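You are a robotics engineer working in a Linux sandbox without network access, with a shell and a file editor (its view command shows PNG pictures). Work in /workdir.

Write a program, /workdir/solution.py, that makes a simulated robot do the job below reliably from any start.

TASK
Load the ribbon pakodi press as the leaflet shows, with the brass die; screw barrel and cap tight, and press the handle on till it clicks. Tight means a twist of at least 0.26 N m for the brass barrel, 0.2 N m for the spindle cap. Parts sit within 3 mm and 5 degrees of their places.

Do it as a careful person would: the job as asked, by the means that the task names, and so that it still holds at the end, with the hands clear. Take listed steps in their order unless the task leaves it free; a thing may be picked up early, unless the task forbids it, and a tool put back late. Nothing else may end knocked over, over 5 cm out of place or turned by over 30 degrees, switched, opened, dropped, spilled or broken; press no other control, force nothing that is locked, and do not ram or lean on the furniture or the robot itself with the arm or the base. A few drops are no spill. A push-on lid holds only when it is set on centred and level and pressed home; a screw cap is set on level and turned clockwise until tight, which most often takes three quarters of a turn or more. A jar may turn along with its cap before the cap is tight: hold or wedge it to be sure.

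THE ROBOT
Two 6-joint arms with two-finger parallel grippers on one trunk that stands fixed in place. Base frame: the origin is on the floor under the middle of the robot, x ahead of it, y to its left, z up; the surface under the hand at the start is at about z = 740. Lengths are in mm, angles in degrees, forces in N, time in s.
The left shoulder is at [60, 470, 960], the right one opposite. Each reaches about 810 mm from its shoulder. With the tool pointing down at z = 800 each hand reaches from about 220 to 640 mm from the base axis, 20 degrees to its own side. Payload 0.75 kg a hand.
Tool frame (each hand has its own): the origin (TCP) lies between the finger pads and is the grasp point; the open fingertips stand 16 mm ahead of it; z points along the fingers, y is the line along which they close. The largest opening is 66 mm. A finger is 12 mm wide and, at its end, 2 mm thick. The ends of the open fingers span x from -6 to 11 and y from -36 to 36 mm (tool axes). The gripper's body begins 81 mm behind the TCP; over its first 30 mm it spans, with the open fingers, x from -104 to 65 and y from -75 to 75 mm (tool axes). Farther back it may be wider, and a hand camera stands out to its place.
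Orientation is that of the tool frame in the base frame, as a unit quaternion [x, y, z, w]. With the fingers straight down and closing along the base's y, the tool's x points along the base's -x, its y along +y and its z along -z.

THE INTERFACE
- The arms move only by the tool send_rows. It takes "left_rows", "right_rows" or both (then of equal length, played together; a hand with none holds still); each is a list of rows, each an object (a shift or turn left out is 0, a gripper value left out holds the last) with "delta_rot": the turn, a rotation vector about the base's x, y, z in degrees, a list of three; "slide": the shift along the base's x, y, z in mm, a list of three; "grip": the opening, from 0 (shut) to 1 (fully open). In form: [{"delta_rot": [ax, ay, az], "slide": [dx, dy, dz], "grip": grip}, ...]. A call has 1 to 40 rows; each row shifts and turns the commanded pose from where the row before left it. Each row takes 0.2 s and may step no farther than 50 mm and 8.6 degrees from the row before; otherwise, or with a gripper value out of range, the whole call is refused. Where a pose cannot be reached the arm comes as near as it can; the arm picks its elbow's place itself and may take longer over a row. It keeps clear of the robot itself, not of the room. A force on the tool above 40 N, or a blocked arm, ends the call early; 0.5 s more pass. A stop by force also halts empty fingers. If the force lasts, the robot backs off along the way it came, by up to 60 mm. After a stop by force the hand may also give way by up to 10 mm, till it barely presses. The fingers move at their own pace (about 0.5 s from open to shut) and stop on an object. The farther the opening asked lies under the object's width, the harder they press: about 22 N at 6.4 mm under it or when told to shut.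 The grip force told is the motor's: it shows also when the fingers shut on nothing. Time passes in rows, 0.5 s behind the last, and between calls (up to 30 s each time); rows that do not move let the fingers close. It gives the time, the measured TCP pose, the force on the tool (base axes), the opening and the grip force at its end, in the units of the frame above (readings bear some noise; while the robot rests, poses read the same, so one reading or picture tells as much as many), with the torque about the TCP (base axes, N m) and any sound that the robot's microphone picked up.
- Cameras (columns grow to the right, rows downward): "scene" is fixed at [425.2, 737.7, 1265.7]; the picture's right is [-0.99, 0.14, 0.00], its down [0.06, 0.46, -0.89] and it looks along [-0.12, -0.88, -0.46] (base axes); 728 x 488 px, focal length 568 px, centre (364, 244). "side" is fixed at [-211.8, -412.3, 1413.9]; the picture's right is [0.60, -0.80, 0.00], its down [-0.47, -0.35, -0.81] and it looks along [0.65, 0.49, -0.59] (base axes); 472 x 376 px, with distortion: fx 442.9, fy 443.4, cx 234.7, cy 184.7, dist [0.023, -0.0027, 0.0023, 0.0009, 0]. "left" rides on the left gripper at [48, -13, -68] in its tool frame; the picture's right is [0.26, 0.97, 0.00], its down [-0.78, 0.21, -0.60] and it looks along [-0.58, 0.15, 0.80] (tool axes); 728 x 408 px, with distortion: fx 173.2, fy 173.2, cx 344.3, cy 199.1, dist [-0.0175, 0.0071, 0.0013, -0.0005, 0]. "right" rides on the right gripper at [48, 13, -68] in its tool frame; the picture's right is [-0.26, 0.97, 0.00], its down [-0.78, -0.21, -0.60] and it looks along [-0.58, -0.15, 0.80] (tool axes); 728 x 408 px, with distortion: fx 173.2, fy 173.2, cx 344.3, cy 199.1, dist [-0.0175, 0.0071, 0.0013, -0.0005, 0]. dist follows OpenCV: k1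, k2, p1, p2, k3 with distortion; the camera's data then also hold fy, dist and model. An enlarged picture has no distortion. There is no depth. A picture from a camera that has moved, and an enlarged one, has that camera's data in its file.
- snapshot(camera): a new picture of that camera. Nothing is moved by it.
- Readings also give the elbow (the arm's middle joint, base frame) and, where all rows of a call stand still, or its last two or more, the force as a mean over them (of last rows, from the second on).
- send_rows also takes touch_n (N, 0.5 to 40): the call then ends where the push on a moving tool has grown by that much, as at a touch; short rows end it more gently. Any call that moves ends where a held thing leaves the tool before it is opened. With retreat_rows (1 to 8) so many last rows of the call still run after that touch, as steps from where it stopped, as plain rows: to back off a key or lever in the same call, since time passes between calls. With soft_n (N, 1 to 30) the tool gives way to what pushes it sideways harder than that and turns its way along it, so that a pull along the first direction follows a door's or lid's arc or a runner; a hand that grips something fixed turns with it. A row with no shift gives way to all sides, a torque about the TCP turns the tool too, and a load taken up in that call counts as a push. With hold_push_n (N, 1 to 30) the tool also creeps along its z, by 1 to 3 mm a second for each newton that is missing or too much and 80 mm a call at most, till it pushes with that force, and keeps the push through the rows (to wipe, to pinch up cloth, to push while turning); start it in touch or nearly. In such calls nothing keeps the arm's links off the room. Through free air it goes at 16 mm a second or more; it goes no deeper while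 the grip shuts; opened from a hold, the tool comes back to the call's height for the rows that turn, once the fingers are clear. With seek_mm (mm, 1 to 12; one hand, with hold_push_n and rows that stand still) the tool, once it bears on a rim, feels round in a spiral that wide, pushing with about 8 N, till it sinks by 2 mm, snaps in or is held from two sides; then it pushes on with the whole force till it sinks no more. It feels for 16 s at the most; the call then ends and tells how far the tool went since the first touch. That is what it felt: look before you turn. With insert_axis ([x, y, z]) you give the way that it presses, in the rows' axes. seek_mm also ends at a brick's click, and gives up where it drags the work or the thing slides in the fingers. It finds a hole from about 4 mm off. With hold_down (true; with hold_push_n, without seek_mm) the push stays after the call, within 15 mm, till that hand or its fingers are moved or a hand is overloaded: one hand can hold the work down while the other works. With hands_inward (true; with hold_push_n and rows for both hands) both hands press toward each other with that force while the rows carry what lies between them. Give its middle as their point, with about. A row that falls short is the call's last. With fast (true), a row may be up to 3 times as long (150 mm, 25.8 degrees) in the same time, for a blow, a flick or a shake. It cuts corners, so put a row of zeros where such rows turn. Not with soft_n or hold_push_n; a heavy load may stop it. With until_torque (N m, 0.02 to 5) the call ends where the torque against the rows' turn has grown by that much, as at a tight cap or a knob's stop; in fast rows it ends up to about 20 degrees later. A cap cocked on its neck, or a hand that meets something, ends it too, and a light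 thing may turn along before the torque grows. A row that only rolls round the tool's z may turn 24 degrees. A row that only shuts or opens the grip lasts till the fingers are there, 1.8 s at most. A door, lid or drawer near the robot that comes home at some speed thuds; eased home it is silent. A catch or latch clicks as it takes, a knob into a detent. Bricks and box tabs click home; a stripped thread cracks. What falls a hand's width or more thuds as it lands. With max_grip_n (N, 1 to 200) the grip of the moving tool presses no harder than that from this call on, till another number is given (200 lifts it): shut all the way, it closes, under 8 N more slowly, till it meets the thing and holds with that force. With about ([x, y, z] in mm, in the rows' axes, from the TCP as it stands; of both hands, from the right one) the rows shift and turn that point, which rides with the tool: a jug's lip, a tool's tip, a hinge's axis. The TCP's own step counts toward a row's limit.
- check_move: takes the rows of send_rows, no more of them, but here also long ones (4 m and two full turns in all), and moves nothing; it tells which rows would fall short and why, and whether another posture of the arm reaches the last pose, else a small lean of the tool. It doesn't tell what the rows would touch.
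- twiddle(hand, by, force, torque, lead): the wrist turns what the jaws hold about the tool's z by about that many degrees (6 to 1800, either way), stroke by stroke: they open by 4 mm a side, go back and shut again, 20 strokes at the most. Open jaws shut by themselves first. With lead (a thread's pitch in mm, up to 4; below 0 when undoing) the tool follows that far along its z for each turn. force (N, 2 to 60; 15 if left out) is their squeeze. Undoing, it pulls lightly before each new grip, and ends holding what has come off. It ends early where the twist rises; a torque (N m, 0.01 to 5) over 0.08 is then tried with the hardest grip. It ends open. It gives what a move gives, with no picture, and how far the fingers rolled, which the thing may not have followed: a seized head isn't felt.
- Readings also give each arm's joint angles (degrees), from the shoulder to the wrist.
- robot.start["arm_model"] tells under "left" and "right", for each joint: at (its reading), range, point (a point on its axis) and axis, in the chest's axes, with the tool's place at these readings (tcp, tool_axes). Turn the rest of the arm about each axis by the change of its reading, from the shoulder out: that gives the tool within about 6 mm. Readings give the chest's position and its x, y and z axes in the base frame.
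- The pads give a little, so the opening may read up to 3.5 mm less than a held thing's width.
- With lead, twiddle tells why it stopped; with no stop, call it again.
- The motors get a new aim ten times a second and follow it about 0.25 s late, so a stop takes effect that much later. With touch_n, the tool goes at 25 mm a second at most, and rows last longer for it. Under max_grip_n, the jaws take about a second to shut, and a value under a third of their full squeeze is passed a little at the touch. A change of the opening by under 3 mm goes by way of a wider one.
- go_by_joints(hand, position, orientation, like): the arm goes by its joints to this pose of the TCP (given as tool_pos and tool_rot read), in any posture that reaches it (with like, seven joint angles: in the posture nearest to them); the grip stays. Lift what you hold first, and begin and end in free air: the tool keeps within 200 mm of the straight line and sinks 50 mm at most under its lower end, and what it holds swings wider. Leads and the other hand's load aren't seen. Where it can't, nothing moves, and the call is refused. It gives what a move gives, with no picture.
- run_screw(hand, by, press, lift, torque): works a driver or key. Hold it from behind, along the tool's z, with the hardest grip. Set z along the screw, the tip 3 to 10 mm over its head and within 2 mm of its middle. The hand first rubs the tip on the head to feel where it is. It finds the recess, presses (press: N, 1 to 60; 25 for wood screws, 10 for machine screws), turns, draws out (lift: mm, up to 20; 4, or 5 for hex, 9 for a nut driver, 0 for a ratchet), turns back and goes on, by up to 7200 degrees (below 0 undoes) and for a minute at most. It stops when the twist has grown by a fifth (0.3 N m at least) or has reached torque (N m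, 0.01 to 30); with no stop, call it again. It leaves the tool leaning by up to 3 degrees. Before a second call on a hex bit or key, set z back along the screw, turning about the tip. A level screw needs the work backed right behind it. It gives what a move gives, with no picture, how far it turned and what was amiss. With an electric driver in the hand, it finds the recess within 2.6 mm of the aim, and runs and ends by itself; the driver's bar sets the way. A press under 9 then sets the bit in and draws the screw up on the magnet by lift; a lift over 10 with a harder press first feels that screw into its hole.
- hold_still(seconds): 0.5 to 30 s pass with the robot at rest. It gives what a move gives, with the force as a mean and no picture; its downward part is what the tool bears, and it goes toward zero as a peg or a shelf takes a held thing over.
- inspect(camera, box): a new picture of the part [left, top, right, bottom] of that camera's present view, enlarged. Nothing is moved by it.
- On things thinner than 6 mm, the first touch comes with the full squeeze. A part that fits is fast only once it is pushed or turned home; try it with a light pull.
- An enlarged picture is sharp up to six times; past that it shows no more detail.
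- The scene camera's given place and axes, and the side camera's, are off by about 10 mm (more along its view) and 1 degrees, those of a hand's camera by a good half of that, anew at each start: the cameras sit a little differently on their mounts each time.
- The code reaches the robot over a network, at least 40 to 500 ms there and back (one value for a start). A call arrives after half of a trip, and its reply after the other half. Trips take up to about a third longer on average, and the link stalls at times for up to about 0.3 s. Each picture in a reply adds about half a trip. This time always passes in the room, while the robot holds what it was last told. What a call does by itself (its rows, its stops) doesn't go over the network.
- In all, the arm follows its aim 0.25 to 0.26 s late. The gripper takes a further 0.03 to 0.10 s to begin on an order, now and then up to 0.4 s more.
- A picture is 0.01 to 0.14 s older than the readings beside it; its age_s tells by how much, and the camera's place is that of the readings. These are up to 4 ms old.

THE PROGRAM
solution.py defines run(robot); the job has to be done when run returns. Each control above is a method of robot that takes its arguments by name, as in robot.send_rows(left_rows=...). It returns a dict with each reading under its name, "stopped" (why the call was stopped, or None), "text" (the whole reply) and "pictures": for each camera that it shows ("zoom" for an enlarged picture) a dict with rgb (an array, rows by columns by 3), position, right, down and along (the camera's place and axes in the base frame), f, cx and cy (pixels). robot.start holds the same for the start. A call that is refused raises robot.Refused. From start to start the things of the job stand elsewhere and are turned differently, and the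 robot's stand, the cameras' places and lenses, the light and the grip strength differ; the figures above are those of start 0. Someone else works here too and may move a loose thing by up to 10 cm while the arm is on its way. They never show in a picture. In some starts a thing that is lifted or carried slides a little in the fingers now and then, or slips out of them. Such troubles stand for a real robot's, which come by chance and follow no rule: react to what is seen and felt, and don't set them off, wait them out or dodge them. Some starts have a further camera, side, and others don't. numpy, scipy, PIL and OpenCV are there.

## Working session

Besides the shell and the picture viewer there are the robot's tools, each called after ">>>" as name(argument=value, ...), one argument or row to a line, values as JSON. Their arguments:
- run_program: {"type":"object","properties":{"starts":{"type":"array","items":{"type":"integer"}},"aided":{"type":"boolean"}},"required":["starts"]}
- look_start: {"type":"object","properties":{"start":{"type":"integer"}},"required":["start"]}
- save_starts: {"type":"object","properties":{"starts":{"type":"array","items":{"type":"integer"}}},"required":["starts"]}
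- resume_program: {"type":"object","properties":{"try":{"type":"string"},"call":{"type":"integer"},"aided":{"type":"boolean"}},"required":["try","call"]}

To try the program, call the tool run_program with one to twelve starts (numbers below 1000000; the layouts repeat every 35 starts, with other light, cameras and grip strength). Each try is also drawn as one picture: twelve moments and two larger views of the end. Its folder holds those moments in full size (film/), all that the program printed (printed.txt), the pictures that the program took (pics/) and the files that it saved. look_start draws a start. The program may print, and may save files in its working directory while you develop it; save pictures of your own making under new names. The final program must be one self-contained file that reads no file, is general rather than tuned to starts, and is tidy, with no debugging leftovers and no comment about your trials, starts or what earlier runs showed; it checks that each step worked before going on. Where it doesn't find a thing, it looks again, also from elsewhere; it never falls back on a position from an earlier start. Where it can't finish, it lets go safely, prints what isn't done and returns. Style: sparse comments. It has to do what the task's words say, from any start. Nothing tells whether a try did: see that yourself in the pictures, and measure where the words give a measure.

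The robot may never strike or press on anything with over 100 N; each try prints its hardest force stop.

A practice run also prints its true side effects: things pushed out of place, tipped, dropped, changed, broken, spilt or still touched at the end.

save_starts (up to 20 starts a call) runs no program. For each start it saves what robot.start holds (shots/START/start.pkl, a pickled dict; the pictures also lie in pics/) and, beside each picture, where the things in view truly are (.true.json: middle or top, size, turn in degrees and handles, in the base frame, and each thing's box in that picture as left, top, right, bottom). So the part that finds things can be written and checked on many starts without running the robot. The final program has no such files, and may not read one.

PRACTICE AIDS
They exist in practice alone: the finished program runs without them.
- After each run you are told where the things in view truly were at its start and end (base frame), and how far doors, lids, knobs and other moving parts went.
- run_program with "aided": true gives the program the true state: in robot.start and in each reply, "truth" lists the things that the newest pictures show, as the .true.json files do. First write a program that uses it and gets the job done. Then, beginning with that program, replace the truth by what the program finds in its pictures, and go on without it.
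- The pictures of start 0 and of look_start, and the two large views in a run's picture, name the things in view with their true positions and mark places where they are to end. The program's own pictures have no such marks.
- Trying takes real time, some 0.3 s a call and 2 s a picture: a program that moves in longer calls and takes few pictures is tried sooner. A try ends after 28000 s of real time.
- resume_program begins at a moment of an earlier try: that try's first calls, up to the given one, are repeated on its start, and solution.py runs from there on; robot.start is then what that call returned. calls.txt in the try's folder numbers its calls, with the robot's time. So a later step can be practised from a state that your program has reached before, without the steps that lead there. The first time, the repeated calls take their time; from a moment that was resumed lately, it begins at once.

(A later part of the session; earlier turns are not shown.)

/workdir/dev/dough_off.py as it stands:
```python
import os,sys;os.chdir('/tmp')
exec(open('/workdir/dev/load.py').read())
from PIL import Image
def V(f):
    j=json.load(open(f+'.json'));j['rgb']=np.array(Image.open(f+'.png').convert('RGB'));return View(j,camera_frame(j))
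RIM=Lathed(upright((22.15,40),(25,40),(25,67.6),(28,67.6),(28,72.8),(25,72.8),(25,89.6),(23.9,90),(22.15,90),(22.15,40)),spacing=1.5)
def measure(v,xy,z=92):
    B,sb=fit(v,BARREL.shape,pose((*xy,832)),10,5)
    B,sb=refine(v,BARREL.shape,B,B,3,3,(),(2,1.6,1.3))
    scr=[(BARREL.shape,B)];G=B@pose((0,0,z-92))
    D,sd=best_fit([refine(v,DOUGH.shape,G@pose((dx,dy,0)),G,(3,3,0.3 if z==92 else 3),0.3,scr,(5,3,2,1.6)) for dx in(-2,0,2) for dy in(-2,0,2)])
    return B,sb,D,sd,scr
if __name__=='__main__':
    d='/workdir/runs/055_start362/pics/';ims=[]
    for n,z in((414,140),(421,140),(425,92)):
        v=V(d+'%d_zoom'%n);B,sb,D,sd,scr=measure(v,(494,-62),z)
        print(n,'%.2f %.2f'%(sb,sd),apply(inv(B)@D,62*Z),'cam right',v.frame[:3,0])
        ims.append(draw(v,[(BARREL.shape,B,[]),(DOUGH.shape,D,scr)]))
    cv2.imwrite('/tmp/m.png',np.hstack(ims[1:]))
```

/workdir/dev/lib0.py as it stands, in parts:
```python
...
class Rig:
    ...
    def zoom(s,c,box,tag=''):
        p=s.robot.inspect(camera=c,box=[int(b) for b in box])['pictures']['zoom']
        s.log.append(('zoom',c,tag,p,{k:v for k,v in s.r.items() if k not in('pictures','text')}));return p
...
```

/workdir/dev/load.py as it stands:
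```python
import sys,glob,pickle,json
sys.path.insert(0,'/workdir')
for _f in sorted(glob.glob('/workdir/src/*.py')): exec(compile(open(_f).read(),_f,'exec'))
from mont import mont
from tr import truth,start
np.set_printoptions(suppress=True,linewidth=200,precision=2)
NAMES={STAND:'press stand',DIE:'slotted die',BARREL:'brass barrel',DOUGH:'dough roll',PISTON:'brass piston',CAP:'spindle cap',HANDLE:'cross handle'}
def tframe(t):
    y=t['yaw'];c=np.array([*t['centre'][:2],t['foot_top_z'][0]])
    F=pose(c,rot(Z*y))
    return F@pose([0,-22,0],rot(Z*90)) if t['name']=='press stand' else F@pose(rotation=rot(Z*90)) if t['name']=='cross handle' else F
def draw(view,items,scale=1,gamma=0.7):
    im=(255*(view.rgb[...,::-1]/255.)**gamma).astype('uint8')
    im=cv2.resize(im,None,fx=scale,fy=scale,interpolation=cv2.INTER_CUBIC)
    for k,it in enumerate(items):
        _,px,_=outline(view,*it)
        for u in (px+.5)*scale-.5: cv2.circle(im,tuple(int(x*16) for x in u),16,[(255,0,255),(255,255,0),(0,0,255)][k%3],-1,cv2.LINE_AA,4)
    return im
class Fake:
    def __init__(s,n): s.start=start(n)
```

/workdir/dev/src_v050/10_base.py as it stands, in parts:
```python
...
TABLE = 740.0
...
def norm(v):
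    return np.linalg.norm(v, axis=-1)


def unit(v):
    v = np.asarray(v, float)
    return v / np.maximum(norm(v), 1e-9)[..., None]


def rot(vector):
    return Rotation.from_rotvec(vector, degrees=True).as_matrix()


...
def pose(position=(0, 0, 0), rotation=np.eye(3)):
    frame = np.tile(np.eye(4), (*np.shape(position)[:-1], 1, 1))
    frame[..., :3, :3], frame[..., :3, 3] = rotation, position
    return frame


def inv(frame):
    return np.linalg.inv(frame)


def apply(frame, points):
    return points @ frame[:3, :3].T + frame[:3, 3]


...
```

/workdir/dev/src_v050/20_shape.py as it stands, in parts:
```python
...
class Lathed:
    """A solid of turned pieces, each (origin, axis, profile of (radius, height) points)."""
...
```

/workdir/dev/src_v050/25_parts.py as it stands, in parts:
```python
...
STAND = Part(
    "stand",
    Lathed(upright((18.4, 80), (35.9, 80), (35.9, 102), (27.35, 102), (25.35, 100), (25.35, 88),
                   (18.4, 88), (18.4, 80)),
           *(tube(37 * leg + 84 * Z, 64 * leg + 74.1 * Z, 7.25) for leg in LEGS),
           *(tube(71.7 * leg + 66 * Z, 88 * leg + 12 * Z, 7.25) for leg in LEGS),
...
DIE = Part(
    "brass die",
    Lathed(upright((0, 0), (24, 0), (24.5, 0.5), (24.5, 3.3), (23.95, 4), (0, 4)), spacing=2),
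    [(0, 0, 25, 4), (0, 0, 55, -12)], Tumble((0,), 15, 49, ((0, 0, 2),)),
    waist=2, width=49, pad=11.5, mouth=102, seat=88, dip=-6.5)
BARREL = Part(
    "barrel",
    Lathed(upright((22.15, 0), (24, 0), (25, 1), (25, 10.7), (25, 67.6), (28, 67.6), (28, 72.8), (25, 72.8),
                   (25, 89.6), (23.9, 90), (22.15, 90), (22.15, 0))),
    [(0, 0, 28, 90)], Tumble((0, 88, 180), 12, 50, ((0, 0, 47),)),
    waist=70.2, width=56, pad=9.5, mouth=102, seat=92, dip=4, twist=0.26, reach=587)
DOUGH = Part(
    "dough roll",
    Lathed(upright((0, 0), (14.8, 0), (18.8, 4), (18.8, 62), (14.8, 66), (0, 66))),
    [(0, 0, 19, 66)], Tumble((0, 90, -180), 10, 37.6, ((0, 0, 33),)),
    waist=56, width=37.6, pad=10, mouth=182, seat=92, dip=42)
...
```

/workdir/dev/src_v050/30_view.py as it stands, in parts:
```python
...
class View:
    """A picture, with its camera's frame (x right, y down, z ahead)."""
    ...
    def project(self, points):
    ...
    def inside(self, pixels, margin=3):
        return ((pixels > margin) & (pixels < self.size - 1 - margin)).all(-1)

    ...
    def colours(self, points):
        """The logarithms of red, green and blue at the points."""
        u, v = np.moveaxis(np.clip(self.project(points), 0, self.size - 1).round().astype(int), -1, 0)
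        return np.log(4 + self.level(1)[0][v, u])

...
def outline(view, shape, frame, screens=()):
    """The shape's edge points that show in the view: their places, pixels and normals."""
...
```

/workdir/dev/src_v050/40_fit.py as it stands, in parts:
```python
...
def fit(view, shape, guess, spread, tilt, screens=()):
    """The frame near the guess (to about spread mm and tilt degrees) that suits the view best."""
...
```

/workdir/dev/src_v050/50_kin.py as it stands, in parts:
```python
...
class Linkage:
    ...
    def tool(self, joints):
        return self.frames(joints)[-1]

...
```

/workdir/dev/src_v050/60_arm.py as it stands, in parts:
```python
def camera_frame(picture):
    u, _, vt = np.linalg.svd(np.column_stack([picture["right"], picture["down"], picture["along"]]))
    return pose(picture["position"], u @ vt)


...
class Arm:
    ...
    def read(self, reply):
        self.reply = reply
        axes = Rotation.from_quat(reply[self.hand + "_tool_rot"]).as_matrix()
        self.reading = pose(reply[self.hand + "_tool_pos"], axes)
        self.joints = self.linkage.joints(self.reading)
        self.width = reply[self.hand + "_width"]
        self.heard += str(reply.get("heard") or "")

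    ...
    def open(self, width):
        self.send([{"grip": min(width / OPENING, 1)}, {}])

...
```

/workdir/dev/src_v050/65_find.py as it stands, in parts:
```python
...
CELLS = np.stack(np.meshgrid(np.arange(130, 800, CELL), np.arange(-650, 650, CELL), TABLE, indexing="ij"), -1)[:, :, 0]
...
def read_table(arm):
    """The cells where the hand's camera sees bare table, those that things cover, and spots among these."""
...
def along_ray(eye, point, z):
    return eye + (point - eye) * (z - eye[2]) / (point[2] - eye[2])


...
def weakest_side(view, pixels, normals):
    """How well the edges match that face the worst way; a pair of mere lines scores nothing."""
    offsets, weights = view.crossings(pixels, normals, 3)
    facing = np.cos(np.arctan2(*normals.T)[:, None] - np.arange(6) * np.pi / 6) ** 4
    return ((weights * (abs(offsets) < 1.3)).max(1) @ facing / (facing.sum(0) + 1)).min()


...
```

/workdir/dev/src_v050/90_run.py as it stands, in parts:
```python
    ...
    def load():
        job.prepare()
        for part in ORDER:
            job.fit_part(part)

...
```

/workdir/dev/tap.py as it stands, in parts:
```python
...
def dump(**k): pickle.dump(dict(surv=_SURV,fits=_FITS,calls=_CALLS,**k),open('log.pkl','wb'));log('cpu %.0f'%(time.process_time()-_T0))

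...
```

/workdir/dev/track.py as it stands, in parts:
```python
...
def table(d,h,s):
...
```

View /tmp/m.png

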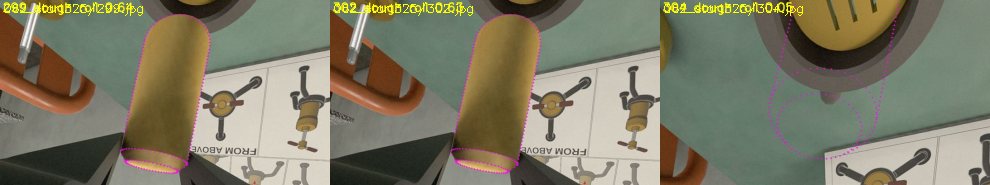

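```bash
cd /workdir && cat > /tmp/t.py <<'EOF'
exec(open('/workdir/dev/dough_off.py').read().split("if __name__")[0])
d='/workdir/runs/055_start362/pics/'
v=V(d+'421_zoom');B,sb=fit(v,BARREL.shape,pose((494,-62,832)),10,5)
press=Lathed(*STAND.shape.given,*[(f[:3,3]+92*Z,f[:3,2],p) for f,p in BARREL.shape.pieces])
y=unit([.61,.79,-.04]);x=np.cross(y,Z)
print('barrel',sb,np.degrees(B[:3,2]@np.c_[x,y*(1,1,0)]))
for n,z in((403,944),(405,944),(409,926),(414,879)):
    w=V(d+'%d_zoom'%n);G=pose((*B[:2,3],z+B[2,3]-832),np.eye(3)-(1-32.7/37.6)*np.outer(y,y))
    D,sd=fit(w,DOUGH.shape,G,5,4,[(BARREL.shape,B)]);D,sd=fit(w,DOUGH.shape,D,2,4,[(BARREL.shape,B)])
    F=v.frame@inv(w.frame)@D
    print(n,'%.2f'%sd,'tilt vs barrel fwd,side',np.degrees((unit(F[:3,2])-B[:3,2])@np.c_[x,y]))
EOF
python3 /tmp/t.py; python3 dev/dough_stat.py 20 60 all | sed -E 's/ off \[[^]]*\]//; s/deep \[[^]]*\]/deep/; s/stand \[[^]]*\]//; s/_start/_/' | head -22
```

```text
barrel 0.40880933123319174 [-2.33  3.93]
403 0.65 tilt vs barrel fwd,side [ 1.21 -0.76]
405 0.65 tilt vs barrel fwd,side [ 1.19 -0.76]
409 0.66 tilt vs barrel fwd,side [ 1.22 -0.77]
414 0.63 tilt vs barrel fwd,side [ 0.8  -0.38]
032_212 tilt [-0.59 -0.36] deep [-0.59 -0.17]  end [1.6  0.25]
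032_214 tilt [-0.14 -0.41] deep [-0.16 -0.24]  end [-0.5  -0.03]
032_226 tilt [-0.36  0.51] deep [ 0.15 -0.21]  end [ 2.72 -1.15]
032_228 tilt [ 0.01 -0.05] deep [-0.02  0.07]  end [ 0.44 -0.94]
032_230 tilt [ 0.57 -0.27] deep [ 0.27 -0.21]  end [-0.63  0.14]
032_232 tilt [ 0.28 -0.09] deep [ 0.07 -0.08]  end [ 0.51 -0.22]
032_234 tilt [-0.83  0.02] deep [-0.46  0.46]  end [1.02 1.2 ]
032_238 tilt [-0.61  0.22] deep [-0.54  0.14]  end [ 0.36 -0.64]
033_141 tilt [0.34 0.07] deep [-0.09  0.29]  end [-0.13 -0.04]
033_145 tilt [ 0.03 -0.7 ] deep [ 0.16 -0.35]  end [ 1.31 -0.01]
033_151 tilt [ 1.49 -4.03] deep [0.22 0.16]  end [-0.47  0.33]
034_143 tilt [-0.17 -0.48] deep [-0.08 -0.01]  end [1.5  1.02]
034_150 tilt [-0.16 -0.37] deep [-0.05 -0.15]  end [-1.13  0.76]
034_186 tilt [-0.12 -0.49] deep [ 0.03 -0.25]  end [ 1.09 -0.13]
034_187 tilt [-0.6   0.48] deep [-0.19 -0.03]  end [ 2.26 -1.98]
040_261 tilt [-0.18  0.36] deep [-0.02  0.02]  end [ 0.57 -0.56]
043_259 tilt [ 0.29 -0.23] deep [ 0.3  -0.04]  end [ 0.8  -0.81]
043_263 tilt [-0.25 -0.29] deep [ 0.03 -0.09]  end [0.74 0.78]
044_269 tilt [-0.21 -0.4 ] deep [-0.01 -0.05]  end [-0.14  0.1 ]
048_318 tilt [ 0.09 -0.37] deep [-0.02  0.4 ]  end [0.02 2.49]
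049_318 tilt [0.49 0.4 ] deep [0.35 1.18]  end [2.12 0.68]
051_325 tilt [ 0.44 -0.56] deep [ 0.34 -0.25]  end [0.54 0.15]
```

```bash
cd /workdir && cmp solution.py dev/final_v055.py && cmp solution.py runs/055_start360/solution.py && echo "final in place"
```

```text
final in place
```

>>> run_program(
  starts=[372,373,374,375,376,377,378,379,380,381,382,383],
)

```text
start 372: the program ran to its end; ended at 1194 s after 1111 calls; force stops 0; side effects: none; picture: runs/063_start372/film.png
truly, at the start (base frame, mm): press stand middle [547.0, 141.0, 791.0], turned -175.0 degrees; slotted die middle [441.0, 412.0, 768.0], turned -90.0 degrees; dough roll middle [590.0, 284.0, 773.0], turned -72.0 degrees; brass piston middle [516.0, -177.0, 753.0], turned -94.0 degrees; brass barrel middle [420.0, -11.0, 785.0], turned -19.0 degrees; spindle cap middle [605.0, -175.0, 792.0], turned 123.0 degrees; cross handle middle [434.0, -83.0, 753.0], turned 177.0 degrees; sev die middle [442.0, 326.0, 768.0], turned -90.0 degrees; die rest middle [441.0, 369.0, 753.0], turned -90.0 degrees
truly, at the end (base frame, mm): press stand middle [547.0, 142.0, 791.0], turned -177.0 degrees; slotted die middle [545.0, 164.0, 830.0], turned 3.0 degrees; dough roll middle [546.0, 163.0, 865.0], turned 13.0 degrees; brass piston middle [545.0, 164.0, 911.0], turned -76.0 degrees; brass barrel middle [546.0, 163.0, 877.0], turned 82.0 degrees; spindle cap middle [546.0, 163.0, 962.0], turned 80.0 degrees; cross handle middle [546.0, 163.0, 1013.0], turned -176.0 degrees; sev die middle [442.0, 326.0, 768.0], turned -90.0 degrees; die rest middle [441.0, 369.0, 753.0], turned -90.0 degrees; steel saucer middle [570.0, 410.0, 746.0], turned -90.0 degrees
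Fitting the dough roll: the dough roll is not where it was.
The press is loaded.

start 373: the program ran to its end; ended at 1120 s after 906 calls; force stops 0; side effects: none; picture: runs/063_start373/film.png
truly, at the start (base frame, mm): press stand middle [489.0, -6.0, 791.0], turned -78.0 degrees; slotted die middle [314.0, 186.0, 768.0], turned -90.0 degrees; dough roll middle [353.0, 0.0, 773.0], turned 79.0 degrees; brass piston middle [335.0, -93.0, 753.0], turned 145.0 degrees; brass barrel middle [581.0, 272.0, 785.0], turned 14.0 degrees; spindle cap middle [482.0, -243.0, 792.0], turned -17.0 degrees; cross handle middle [385.0, -362.0, 753.0], turned 12.0 degrees; sev die middle [314.0, 100.0, 768.0], turned -90.0 degrees; die rest middle [314.0, 143.0, 753.0], turned -90.0 degrees; steel saucer middle [470.0, 260.0, 746.0], turned -90.0 degrees
truly, at the end (base frame, mm): press stand middle [489.0, -8.0, 791.0], turned -80.0 degrees; slotted die middle [468.0, -12.0, 830.0], turned 40.0 degrees; dough roll middle [468.0, -12.0, 865.0], turned 143.0 degrees; brass piston middle [468.0, -11.0, 911.0], turned -129.0 degrees; brass barrel middle [468.0, -12.0, 877.0], turned -115.0 degrees; spindle cap middle [468.0, -12.0, 962.0], turned 22.0 degrees; cross handle middle [468.0, -12.0, 1013.0], turned -144.0 degrees; steel saucer middle [470.0, 260.0, 746.0], turned -90.0 degrees; die rest middle [314.0, 143.0, 753.0], turned -90.0 degrees
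Fitting the handle: the handle is not where it was.
The press is loaded.

start 374: the program ran to its end; ended at 902 s after 718 calls; force stops 0; side effects: none; picture: runs/063_start374/film.png
truly, at the start (base frame, mm): press stand middle [277.0, 123.0, 791.0], turned -1.0 degrees; slotted die middle [285.0, 429.0, 768.0], turned -105.0 degrees; dough roll middle [475.0, 452.0, 773.0], turned 104.0 degrees; brass piston middle [443.0, -131.0, 753.0], turned -37.0 degrees; brass barrel middle [445.0, 221.0, 785.0], turned -23.0 degrees; spindle cap middle [443.0, 53.0, 792.0], turned -162.0 degrees; cross handle middle [267.0, -200.0, 753.0], turned 69.0 degrees; sev die middle [263.0, 346.0, 768.0], turned -105.0 degrees; steel saucer middle [420.0, 410.0, 746.0], turned -90.0 degrees; leaflet middle [675.0, 124.0, 873.0], turned -103.0 degrees; die rest middle [274.0, 388.0, 753.0], turned -105.0 degrees
truly, at the end (base frame, mm): press stand middle [278.0, 124.0, 791.0], turned -3.0 degrees; slotted die middle [277.0, 102.0, 830.0], turned -123.0 degrees; dough roll middle [277.0, 102.0, 865.0], turned -76.0 degrees; brass piston middle [276.0, 101.0, 911.0], turned 1.0 degrees; brass barrel middle [276.0, 102.0, 877.0], turned -72.0 degrees; spindle cap middle [276.0, 102.0, 962.0], turned 157.0 degrees; cross handle middle [276.0, 102.0, 1013.0], turned -123.0 degrees; steel saucer middle [420.0, 410.0, 746.0], turned -90.0 degrees; sev die middle [263.0, 346.0, 768.0], turned -105.0 degrees; die rest middle [274.0, 388.0, 753.0], turned -105.0 degrees
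The press is loaded.

start 375: the program ran to its end; ended at 1206 s after 965 calls; force stops 0; side effects: none; picture: runs/063_start375/film.png
truly, at the start (base frame, mm): press stand middle [431.0, -119.0, 791.0], turned -118.0 degrees; slotted die middle [311.0, 165.0, 768.0], turned -96.0 degrees; dough roll middle [433.0, 316.0, 773.0], turned 131.0 degrees; brass piston middle [284.0, -312.0, 753.0], turned 155.0 degrees; brass barrel middle [471.0, 104.0, 785.0], turned -131.0 degrees; spindle cap middle [267.0, -54.0, 792.0], turned 172.0 degrees; cross handle middle [387.0, -414.0, 753.0], turned -65.0 degrees; sev die middle [301.0, 80.0, 768.0], turned -96.0 degrees; die rest middle [306.0, 122.0, 753.0], turned -96.0 degrees; steel saucer middle [470.0, 210.0, 746.0], turned -90.0 degrees
truly, at the end (base frame, mm): press stand middle [432.0, -119.0, 791.0], turned -119.0 degrees; slotted die middle [413.0, -108.0, 830.0], turned -58.0 degrees; dough roll middle [413.0, -110.0, 865.0], turned 141.0 degrees; brass piston middle [413.0, -110.0, 911.0], turned 40.0 degrees; brass barrel middle [413.0, -109.0, 877.0], turned 128.0 degrees; spindle cap middle [413.0, -109.0, 962.0], turned 152.0 degrees; cross handle middle [413.0, -109.0, 1013.0], turned 122.0 degrees; steel saucer middle [470.0, 210.0, 746.0], turned -90.0 degrees; empty tin middle [610.0, 610.0, 763.0], turned -90.0 degrees
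Fitting the barrel: the left arm was stopped: stopped in row 8 (left hand): the held thing left the tool; the commanded pose is now the measured one.
Fitting the dough roll: the dough roll is not where it was.
The press is loaded.

start 376: the program ran to its end; ended at 906 s after 793 calls; force stops 0; side effects: none; picture: runs/063_start376/film.png
truly, at the start (base frame, mm): press stand middle [471.0, -91.0, 791.0], turned 90.0 degrees; slotted die middle [319.0, 107.0, 768.0], turned -89.0 degrees; dough roll middle [284.0, -88.0, 773.0], turned -138.0 degrees; brass piston middle [507.0, -301.0, 753.0], turned -54.0 degrees; brass barrel middle [401.0, 323.0, 785.0], turned 42.0 degrees; spindle cap middle [331.0, -415.0, 792.0], turned 157.0 degrees; cross handle middle [399.0, -278.0, 753.0], turned 93.0 degrees; sev die middle [321.0, 21.0, 768.0], turned -89.0 degrees; die rest middle [320.0, 64.0, 753.0], turned -89.0 degrees; steel saucer middle [470.0, 210.0, 746.0], turned -90.0 degrees; leaflet middle [685.0, -189.0, 873.0], turned -93.0 degrees
truly, at the end (base frame, mm): press stand middle [471.0, -90.0, 791.0], turned 90.0 degrees; slotted die middle [493.0, -91.0, 830.0], turned -89.0 degrees; dough roll middle [492.0, -90.0, 865.0], turned 85.0 degrees; brass piston middle [492.0, -91.0, 911.0], turned -15.0 degrees; brass barrel middle [493.0, -91.0, 877.0], turned -161.0 degrees; spindle cap middle [493.0, -91.0, 962.0], turned -141.0 degrees; cross handle middle [493.0, -91.0, 1013.0], turned 90.0 degrees; steel saucer middle [470.0, 210.0, 746.0], turned -90.0 degrees; empty tin middle [610.0, 610.0, 763.0], turned -90.0 degrees; leaflet middle [685.0, -189.0, 873.0], turned -93.0 degrees
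The press is loaded.

start 377: the program ran to its end; ended at 1252 s after 811 calls; force stops 0; side effects: none; picture: runs/063_start377/film.png
truly, at the start (base frame, mm): press stand middle [396.0, 53.0, 791.0], turned 105.0 degrees; slotted die middle [364.0, 384.0, 768.0], turned -97.0 degrees; dough roll middle [546.0, 245.0, 773.0], turned 56.0 degrees; brass piston middle [549.0, -181.0, 753.0], turned -106.0 degrees; brass barrel middle [555.0, 114.0, 785.0], turned -170.0 degrees; spindle cap middle [569.0, -12.0, 792.0], turned -135.0 degrees; cross handle middle [366.0, -124.0, 753.0], turned 42.0 degrees; sev die middle [353.0, 299.0, 768.0], turned -97.0 degrees; die rest middle [359.0, 342.0, 753.0], turned -97.0 degrees; steel saucer middle [520.0, 410.0, 746.0], turned -90.0 degrees
truly, at the end (base frame, mm): press stand middle [395.0, 53.0, 791.0], turned 105.0 degrees; slotted die middle [418.0, 59.0, 830.0], turned -135.0 degrees; dough roll middle [417.0, 59.0, 865.0], turned -70.0 degrees; brass piston middle [417.0, 58.0, 911.0], turned 173.0 degrees; brass barrel middle [417.0, 59.0, 877.0], turned -101.0 degrees; spindle cap middle [417.0, 59.0, 962.0], turned 173.0 degrees; cross handle middle [417.0, 59.0, 1013.0], turned 45.0 degrees; sev die middle [353.0, 299.0, 768.0], turned -97.0 degrees; die rest middle [359.0, 342.0, 753.0], turned -97.0 degrees; steel saucer middle [520.0, 410.0, 746.0], turned -90.0 degrees
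Fitting the piston: the piston is not where it was.
The press is loaded.

start 378: the program ran to its end; ended at 1219 s after 882 calls; force stops 0; side effects: none; picture: runs/063_start378/film.png
truly, at the start (base frame, mm): press stand middle [479.0, 111.0, 791.0], turned -170.0 degrees; slotted die middle [334.0, 403.0, 768.0], turned -86.0 degrees; dough roll middle [547.0, 461.0, 773.0], turned 62.0 degrees; brass piston middle [330.0, 91.0, 753.0], turned 83.0 degrees; brass barrel middle [303.0, 199.0, 785.0], turned -162.0 degrees; spindle cap middle [434.0, -48.0, 792.0], turned 76.0 degrees; cross handle middle [589.0, -130.0, 753.0], turned -62.0 degrees; sev die middle [340.0, 317.0, 768.0], turned -86.0 degrees; die rest middle [337.0, 360.0, 753.0], turned -86.0 degrees
truly, at the end (base frame, mm): press stand middle [481.0, 111.0, 791.0], turned -170.0 degrees; slotted die middle [478.0, 133.0, 830.0], turned 10.0 degrees; dough roll middle [478.0, 132.0, 865.0], turned 35.0 degrees; brass piston middle [476.0, 132.0, 911.0], turned 94.0 degrees; brass barrel middle [477.0, 132.0, 877.0], turned 167.0 degrees; spindle cap middle [477.0, 132.0, 962.0], turned 123.0 degrees; cross handle middle [477.0, 132.0, 1013.0], turned -173.0 degrees; sev die middle [340.0, 317.0, 768.0], turned -86.0 degrees; die rest middle [337.0, 360.0, 753.0], turned -86.0 degrees; steel saucer middle [559.0, 392.0, 746.0], turned -110.0 degrees
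Fitting the spindle cap: the spindle cap is not where it was.
The press is loaded.

start 379: the program ran to its end; ended at 1297 s after 859 calls; force stops 0; side effects: none; picture: runs/063_start379/film.png
truly, at the start (base frame, mm): press stand middle [495.0, -18.0, 791.0], turned 75.0 degrees; slotted die middle [376.0, 313.0, 768.0], turned -86.0 degrees; dough roll middle [303.0, 141.0, 773.0], turned 157.0 degrees; brass piston middle [347.0, -135.0, 753.0], turned 90.0 degrees; brass barrel middle [470.0, 145.0, 785.0], turned 85.0 degrees; spindle cap middle [554.0, -176.0, 792.0], turned -6.0 degrees; cross handle middle [438.0, -245.0, 753.0], turned 33.0 degrees; sev die middle [381.0, 227.0, 768.0], turned -86.0 degrees; die rest middle [379.0, 270.0, 753.0], turned -86.0 degrees; steel saucer middle [520.0, 310.0, 746.0], turned -90.0 degrees
truly, at the end (base frame, mm): press stand middle [497.0, -15.0, 791.0], turned 71.0 degrees; slotted die middle [517.0, -22.0, 830.0], turned -109.0 degrees; dough roll middle [517.0, -23.0, 865.0], turned -94.0 degrees; brass piston middle [517.0, -23.0, 911.0], turned 46.0 degrees; brass barrel middle [517.0, -22.0, 877.0], turned 95.0 degrees; spindle cap middle [517.0, -22.0, 962.0], turned -50.0 degrees; cross handle middle [517.0, -22.0, 1013.0], turned -108.0 degrees; die rest middle [379.0, 270.0, 753.0], turned -86.0 degrees; sev die middle [381.0, 227.0, 768.0], turned -86.0 degrees; steel saucer middle [520.0, 310.0, 746.0], turned -90.0 degrees
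The press is loaded.

start 380: the program ran to its end; ended at 908 s after 808 calls; force stops 0; side effects: none; picture: runs/063_start380/film.png
truly, at the start (base frame, mm): press stand middle [477.0, -147.0, 791.0], turned -99.0 degrees; slotted die middle [352.0, 125.0, 768.0], turned -87.0 degrees; dough roll middle [554.0, 337.0, 773.0], turned 77.0 degrees; brass piston middle [343.0, -301.0, 753.0], turned 96.0 degrees; brass barrel middle [345.0, 328.0, 785.0], turned -99.0 degrees; spindle cap middle [308.0, -166.0, 792.0], turned -167.0 degrees; cross handle middle [457.0, -417.0, 753.0], turned 73.0 degrees; sev die middle [356.0, 39.0, 768.0], turned -87.0 degrees; die rest middle [354.0, 82.0, 753.0], turned -87.0 degrees; steel saucer middle [470.0, 210.0, 746.0], turned -90.0 degrees
truly, at the end (base frame, mm): press stand middle [476.0, -146.0, 791.0], turned -99.0 degrees; slotted die middle [453.0, -142.0, 830.0], turned -42.0 degrees; dough roll middle [455.0, -144.0, 865.0], turned 97.0 degrees; brass piston middle [454.0, -142.0, 911.0], turned 87.0 degrees; brass barrel middle [454.0, -142.0, 877.0], turned -94.0 degrees; spindle cap middle [454.0, -142.0, 962.0], turned -138.0 degrees; cross handle middle [454.0, -142.0, 1013.0], turned -39.0 degrees; steel saucer middle [470.0, 210.0, 746.0], turned -90.0 degrees; empty tin middle [610.0, 610.0, 763.0], turned -90.0 degrees
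The press is loaded.

start 381: the program ran to its end; ended at 1068 s after 783 calls; force stops 0; side effects: none; picture: runs/063_start381/film.png
truly, at the start (base frame, mm): press stand middle [501.0, -72.0, 791.0], turned 78.0 degrees; slotted die middle [382.0, 224.0, 768.0], turned -95.0 degrees; dough roll middle [427.0, 369.0, 773.0], turned -82.0 degrees; brass piston middle [408.0, -363.0, 753.0], turned 136.0 degrees; brass barrel middle [342.0, -65.0, 785.0], turned -130.0 degrees; spindle cap middle [391.0, -235.0, 792.0], turned 56.0 degrees; cross handle middle [572.0, -262.0, 753.0], turned -114.0 degrees; sev die middle [375.0, 139.0, 768.0], turned -95.0 degrees; die rest middle [378.0, 181.0, 753.0], turned -95.0 degrees; steel saucer middle [520.0, 310.0, 746.0], turned -90.0 degrees
truly, at the end (base frame, mm): press stand middle [500.0, -79.0, 791.0], turned 72.0 degrees; slotted die middle [521.0, -86.0, 830.0], turned 12.0 degrees; dough roll middle [521.0, -84.0, 865.0], turned -26.0 degrees; brass piston middle [520.0, -85.0, 911.0], turned -113.0 degrees; brass barrel middle [521.0, -85.0, 877.0], turned -66.0 degrees; spindle cap middle [521.0, -85.0, 962.0], turned 149.0 degrees; cross handle middle [521.0, -85.0, 1013.0], turned -168.0 degrees; steel saucer middle [520.0, 310.0, 746.0], turned -90.0 degrees; die rest middle [378.0, 181.0, 753.0], turned -95.0 degrees; sev die middle [375.0, 139.0, 768.0], turned -95.0 degrees
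The press is loaded.

start 382: the program ran to its end; ended at 3154 s after 3286 calls; force stops 0; side effects: none; picture: runs/063_start382/film.png
truly, at the start (base frame, mm): press stand middle [363.0, 21.0, 791.0], turned 114.0 degrees; slotted die middle [345.0, 287.0, 768.0], turned -62.0 degrees; dough roll middle [564.0, 235.0, 773.0], turned -178.0 degrees; brass piston middle [407.0, -317.0, 753.0], turned 146.0 degrees; brass barrel middle [533.0, 162.0, 785.0], turned -14.0 degrees; spindle cap middle [379.0, -167.0, 792.0], turned -174.0 degrees; cross handle middle [431.0, -389.0, 753.0], turned -171.0 degrees; sev die middle [386.0, 212.0, 768.0], turned -62.0 degrees; die rest middle [365.0, 250.0, 753.0], turned -62.0 degrees; steel saucer middle [520.0, 310.0, 746.0], turned -90.0 degrees
truly, at the end (base frame, mm): press stand middle [363.0, 22.0, 791.0], turned 113.0 degrees; slotted die middle [383.0, 30.0, 830.0], turned 55.0 degrees; dough roll middle [383.0, 30.0, 865.0], turned 153.0 degrees; brass piston middle [383.0, 31.0, 911.0], turned -67.0 degrees; brass barrel middle [384.0, 30.0, 877.0], turned -160.0 degrees; spindle cap middle [384.0, 30.0, 962.0], turned 79.0 degrees; cross handle middle [384.0, 30.0, 1013.0], turned -134.0 degrees; steel saucer middle [520.0, 310.0, 746.0], turned -90.0 degrees; die rest middle [366.0, 250.0, 753.0], turned -62.0 degrees; sev die middle [386.0, 212.0, 768.0], turned -62.0 degrees
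Fitting the brass die: the brass die was not found.
Fitting the brass die: the brass die was not found.
Fitting the brass die: the brass die was not found.
Fitting the brass die: the brass die was not found.
Fitting the brass die: the brass die was not found.
Fitting the spindle cap: the spindle cap is not where it was.
Fitting the handle: the right arm was stopped: stopped in row 12 (right hand): the held thing left the tool; the commanded pose is now the measured one.
The press is loaded.

start 383: the program ran to its end; ended at 1113 s after 708 calls; force stops 0; side effects: none; picture: runs/063_start383/film.png
truly, at the start (base frame, mm): press stand middle [515.0, -5.0, 791.0], turned -10.0 degrees; slotted die middle [383.0, 350.0, 768.0], turned -102.0 degrees; dough roll middle [564.0, 207.0, 773.0], turned 162.0 degrees; brass piston middle [455.0, -257.0, 753.0], turned 145.0 degrees; brass barrel middle [353.0, 123.0, 785.0], turned -67.0 degrees; spindle cap middle [574.0, -207.0, 792.0], turned -133.0 degrees; cross handle middle [356.0, -233.0, 753.0], turned -103.0 degrees; sev die middle [365.0, 266.0, 768.0], turned -102.0 degrees; die rest middle [374.0, 308.0, 753.0], turned -102.0 degrees; steel saucer middle [520.0, 360.0, 746.0], turned -90.0 degrees
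truly, at the end (base frame, mm): press stand middle [516.0, -5.0, 791.0], turned -12.0 degrees; slotted die middle [511.0, -26.0, 830.0], turned -135.0 degrees; dough roll middle [512.0, -26.0, 865.0], turned 104.0 degrees; brass piston middle [511.0, -26.0, 911.0], turned 73.0 degrees; brass barrel middle [511.0, -26.0, 877.0], turned -156.0 degrees; spindle cap middle [511.0, -26.0, 962.0], turned -145.0 degrees; cross handle middle [511.0, -26.0, 1013.0], turned -132.0 degrees; sev die middle [365.0, 266.0, 768.0], turned -102.0 degrees; die rest middle [374.0, 308.0, 753.0], turned -102.0 degrees; steel saucer middle [520.0, 360.0, 746.0], turned -90.0 degrees
The press is loaded.
```

```bash
cd /workdir
python3 - <<'EOF'
import json,glob
for f in glob.glob('/workdir/shots/28/pics/*.true.json'):
    j=json.load(open(f));j=j if isinstance(j,list) else j.get('things',j)
    print([(t['centre'],t['yaw'],t['size']) for t in j if 'saucer' in t['name']])
EOF
```

```text
[([559.0, 392.0, 746.0], -110.0, [100.0, 100.0, 12.0])]
[([559.0, 392.0, 746.0], -110.0, [100.0, 100.0, 12.0])]
[([559.0, 392.0, 746.0], -110.0, [100.0, 100.0, 12.0])]
[([559.0, 392.0, 746.0], -110.0, [100.0, 100.0, 12.0])]
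```

View /workdir/runs/063_start378/film.png

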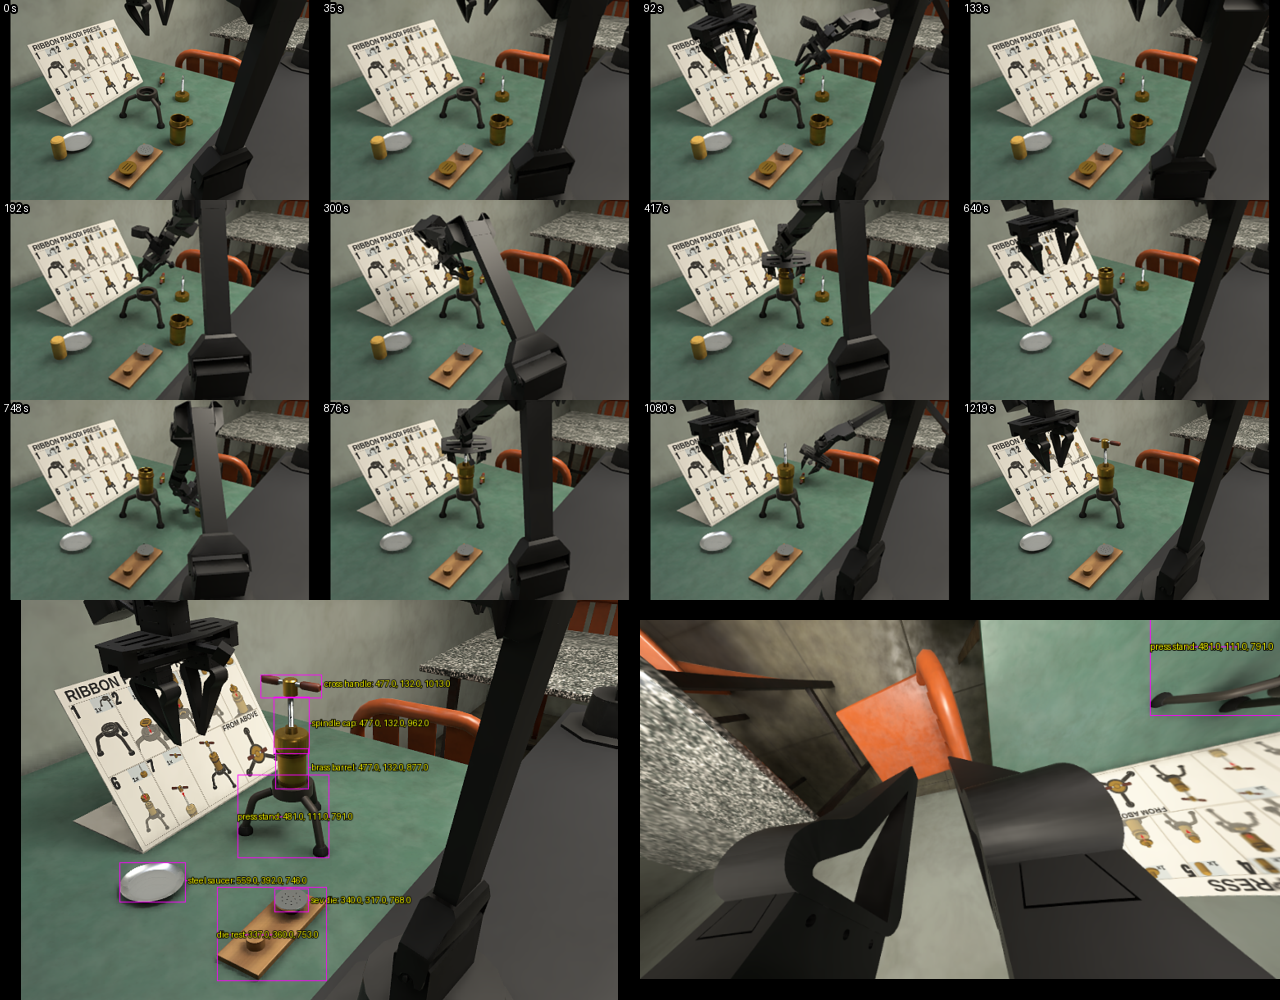

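```bash
cd /workdir && cat > dev/die382.py <<'EOF'
exec(open('/workdir/dev/dough_off.py').read().split("if __name__")[0])
d='/workdir/runs/063_start382/pics/';ims=[]
for f in sorted(glob.glob(d+'*zoom.json'),key=lambda f:int(os.path.basename(f).split('_')[0])):
    n=int(os.path.basename(f).split('_')[0])
    if not 95<n<420: continue
    j=json.load(open(f));j['rgb']=np.zeros((408,728,3));v=View(j,camera_frame(j));P=np.array([345,287,768.])
    if not v.inside(v.project(P),60): continue
    v=V(f[:-5]);F,sc=fit(v,DIE.shape,pose(P-2*Z),15,4)
    slots = np.array([(x, y, 4) for x in (-8, 0, 8) for y in np.linspace(-11, 11, 9)])
    strips, yaws = slots + np.add.outer((-4, 0, 4), (-1, 0, 1))[..., None, None] * X, np.arange(0, 180, 3)
    light = v.colours(np.array([apply(F, strips @ rot(-yaw * Z)) for yaw in yaws])).mean(-1)
    dark = np.percentile(np.minimum(light[:, 0], light[:, 2]) - light[:, 1], 20, axis=-1).max(1)
    key=tuple((v.eye//20).astype(int))
    if key in [k for k,_ in ims]: continue
    print(n,v.eye.round(),'score %.2f dark %.3f weak %.2f'%(sc,dark.max(),weakest_side(v,*outline(v,DIE.shape,F,[])[1:])),F[:3,3].round())
    c=v.project(F[:3,3]);im=cv2.getRectSubPix(v.rgb[...,::-1].copy(),(160,160),tuple(map(float,c)));im=cv2.resize(im,(240,240));cv2.putText(im,str(n),(3,15),0,.5,(0,255,255))
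    ims.append((key,im))
cv2.imwrite('/tmp/m.png',np.hstack([i for _,i in ims[:7]]))
EOF
python3 dev/die382.py; sed -n 55,90p src/30_view.py
```

```text
97 [ 200.  248. 1221.] score 0.71 dark 1.526 weak 0.85 [345. 276. 765.]
104 [ 204. -252. 1215.] score 0.64 dark 0.788 weak 0.64 [379. 285. 752.]
156 [ 222.  233. 1199.] score 0.68 dark 1.485 weak 0.79 [346. 280. 767.]
250 [ 232. -130. 1145.] score 0.64 dark 0.961 weak 0.69 [369. 292. 755.]
288 [ 199.  249. 1219.] score 0.68 dark 1.424 weak 0.78 [345. 276. 766.]
    def colours(self, points):
        """The logarithms of red, green and blue at the points."""
        u, v = np.moveaxis(np.clip(self.project(points), 0, self.size - 1).round().astype(int), -1, 0)
        return np.log(4 + self.level(1)[0][v, u])

    def crossings(self, pixels, normals, reach, step=1, keep=6):
        """Offsets and weights of the picture's edges along each normal."""
        image, gx, gy, grain = self.level(step)
        s = np.arange(-reach - 1, reach + 2)
        at = ((pixels[:, None] + 0.5) / step - 0.5 + s[:, None] * normals[:, None]).astype(np.float32)
        light, gx, gy = (cv2.remap(m, at, None, cv2.INTER_LINEAR, borderMode=cv2.BORDER_REPLICATE)
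                         for m in (image, gx, gy))
        nx, ny = normals.T.astype(np.float32)[:, :, None, None]
        across, along = norm(gx * nx + gy * ny), norm(gy * nx - gx * ny)[:, 1:-1]
        before, peak, after = across[:, :-2], across[:, 1:-1], across[:, 2:]
        clear = np.maximum(peak - 2.0 * along - grain, 0) / (0.4 + grain + 0.012 * light[:, 1:-1].mean(-1))
        weight = np.where((peak > before) & (peak >= after), clear / (1 + clear), 0)
        offset = s[1:-1] + np.clip(0.5 * (after - before) / np.maximum(2 * peak - before - after, 1e-6), -0.5, 0.5)
        best = np.argsort(-weight, axis=1)[:, :keep]
        return step * np.take_along_axis(offset, best, 1), np.take_along_axis(weight, best, 1)


def outline(view, shape, frame, screens=()):
    """The shape's edge points that show in the view: their places, pixels and normals."""
    points, tangents = shape.edges(apply(inv(frame), view.eye))
    points, tangents = apply(frame, points), tangents @ frame[:3, :3].T
    shown = view.inside(view.project(points))
    for screen, place in screens:
        back = inv(place)
        shown[shown] = ~screen.hides(apply(back, view.eye), apply(back, points[shown]))
    points, tangents = points[shown], tangents[shown]
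    pixels = view.project(points)
    run = unit(view.project(points + 0.05 * tangents) - pixels)
    return points, pixels, run[:, ::-1] * (-1, 1)
```

View /tmp/m.png

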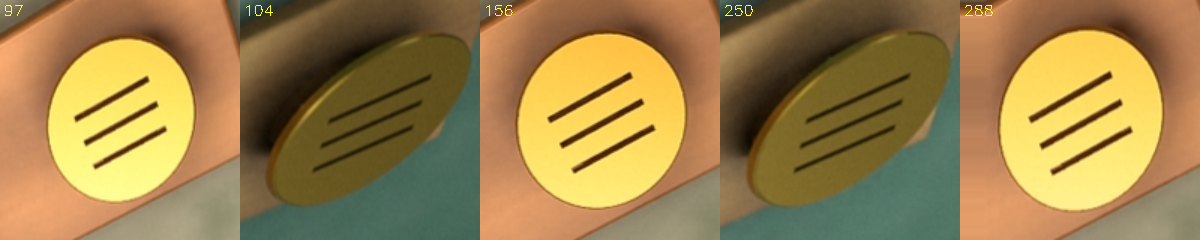

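```bash
cd /workdir && cat > dev/spots.py <<'EOF'
exec(open('/workdir/dev/dough_off.py').read().split("if __name__")[0])
class FA:
    def __init__(s,f):
        s.v=V(f);sd=1 if f.endswith('left') else -1
        m=camera_frame(dict(position=[48,-13*sd,-68],right=[.26*sd,.97,0],down=[-.78,.21*sd,-.6],along=[-.58,.15*sd,.8]))
        s.tool=s.v.frame@inv(m)
    def view(s): return s.v
def show(f):
    a=FA(f);bare,taken,spots=read_table(a)
    im=(np.exp(a.v.colours(CELLS))-4).clip(0,255).astype('uint8')[...,::-1]
    m=np.zeros_like(im);m[bare]=(0,120,0);m[taken]=(0,0,200)
    im=cv2.resize(np.vstack([im,m]),None,fx=1.5,fy=1.5)
    for s in spots: cv2.circle(im,(int((s[1]+650)/5*1.5),int((s[0]-130)/5*1.5)),2,(255,0,255),-1)
    return im
if __name__=='__main__':
    fs=sorted(glob.glob('/workdir/runs/063_start382/pics/*left.json'),key=lambda f:int(os.path.basename(f).split('_')[0]))
    fs=[f[:-5] for f in fs if 85<int(os.path.basename(f).split('_')[0])<270];print([f[-8:] for f in fs])
    cv2.imwrite('/tmp/m.png',np.hstack([show(f) for f in fs[:3]]))
EOF
python3 dev/spots.py
```

```text
['125_left', '152_left', '185_left', '210_left', '240_left']
```

View /tmp/m.png

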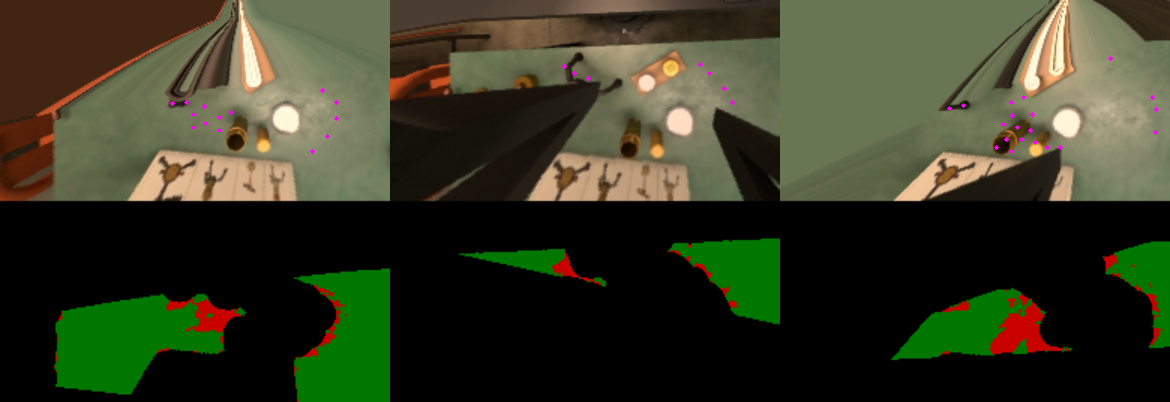

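```bash
cd /workdir && cat > dev/table_set.py <<'EOF'
exec(open('/workdir/dev/spots.py').read().split("if __name__=='__main__':\n    fs")[0])
S=[]
for d in sorted(glob.glob('/workdir/runs/0[5-9]*')):
    if int(d.split('start')[1])<360 or not os.path.exists(d+'/pics/000_left.png'): continue
    fs=sorted(glob.glob(d+'/pics/*left.json')+glob.glob(d+'/pics/*right.json'),key=lambda f:int(os.path.basename(f).split('_')[0]))[2:6]
    n=int(d.split('start')[1]);T={}
    for f in glob.glob('/workdir/shots/%d/pics/*.true.json'%(n%35)):
        j=json.load(open(f));T.update({t['name']:t for t in (j if isinstance(j,list) else j['things'])})
    for f in fs:
        a=FA(f[:-5]);v=a.v;rays=(CELLS-v.eye)@a.tool[:3,:3]
        seen=v.inside(v.project(CELLS))&(rays[...,0]>-.45*rays[...,2])
        P={k:along_ray(v.eye,np.array(T[k]['centre']),TABLE) for k in list(NAMES.values())[1:]+['steel saucer','leaflet','die rest'] if k in T}
        S.append(dict(n=n,f=f[:-5],c=v.colours(CELLS),seen=seen,P=P))
pickle.dump(S,open('/tmp/table.pkl','wb'));print(len(S))
for n in sorted({s['n'] for s in S}):
    s=[s for s in S if s['n']==n][0];g=s['c'][...,1]-s['c'][...,0];t=s['seen']&(g>np.percentile(g[s['seen']],65))
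    y=s['c'][...,1]-s['c'][...,2]
    def at(k):
        i=norm(CELLS-s['P'][k])<7;return '%.2f,%.2f'%(g[i].mean()-np.median(g[t]),y[i].mean()-np.median(y[t]))
    print(n,'G %.2f'%np.median(g[t]),'saucer',at('steel saucer'),'rest',at('die rest'),end=' | ' if n%2==0 else '\n')
EOF
python3 dev/table_set.py
```

```text
96
360 G 0.23 saucer -0.22,-0.16 rest -0.50,0.18 | 361 G 0.26 saucer -0.25,-0.13 rest -0.44,0.09
362 G 0.20 saucer -0.20,-0.16 rest -0.38,0.20 | 363 G 0.22 saucer -0.22,-0.14 rest -0.49,0.17
364 G 0.25 saucer -0.23,-0.17 rest -0.47,0.15 | 365 G 0.22 saucer -0.21,-0.15 rest -0.46,0.15
366 G 0.25 saucer -0.25,-0.23 rest -0.49,0.13 | 367 G 0.21 saucer -0.21,-0.21 rest -0.44,0.11
368 G 0.20 saucer -0.13,-0.11 rest -0.10,-0.07 | 369 G 0.28 saucer -0.22,-0.15 rest -0.51,0.25
370 G 0.20 saucer -0.20,-0.19 rest -0.27,0.14 | 371 G 0.26 saucer -0.18,-0.08 rest -0.09,-0.02
372 G 0.21 saucer -0.19,-0.18 rest -0.42,0.09 | 373 G 0.29 saucer -0.26,-0.14 rest -0.32,0.34
374 G 0.23 saucer -0.24,-0.20 rest -0.45,0.33 | 375 G 0.23 saucer -0.21,-0.18 rest -0.35,-0.05
376 G 0.23 saucer -0.25,-0.17 rest -0.52,0.17 | Traceback (most recent call last):
  File "/workdir/dev/table_set.py", line 20, in <module>
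    print(n,'G %.2f'%np.median(g[t]),'saucer',at('steel saucer'),'rest',at('die rest'),end=' | ' if n%2==0 else '\n')
                                              ~~^^^^^^^^^^^^^^^^
  File "/workdir/dev/table_set.py", line 19, in at
    i=norm(CELLS-s['P'][k])<7;return '%.2f,%.2f'%(g[i].mean()-np.median(g[t]),y[i].mean()-np.median(y[t]))
                 ~~~~~~^^^
KeyError: 'steel saucer'
```

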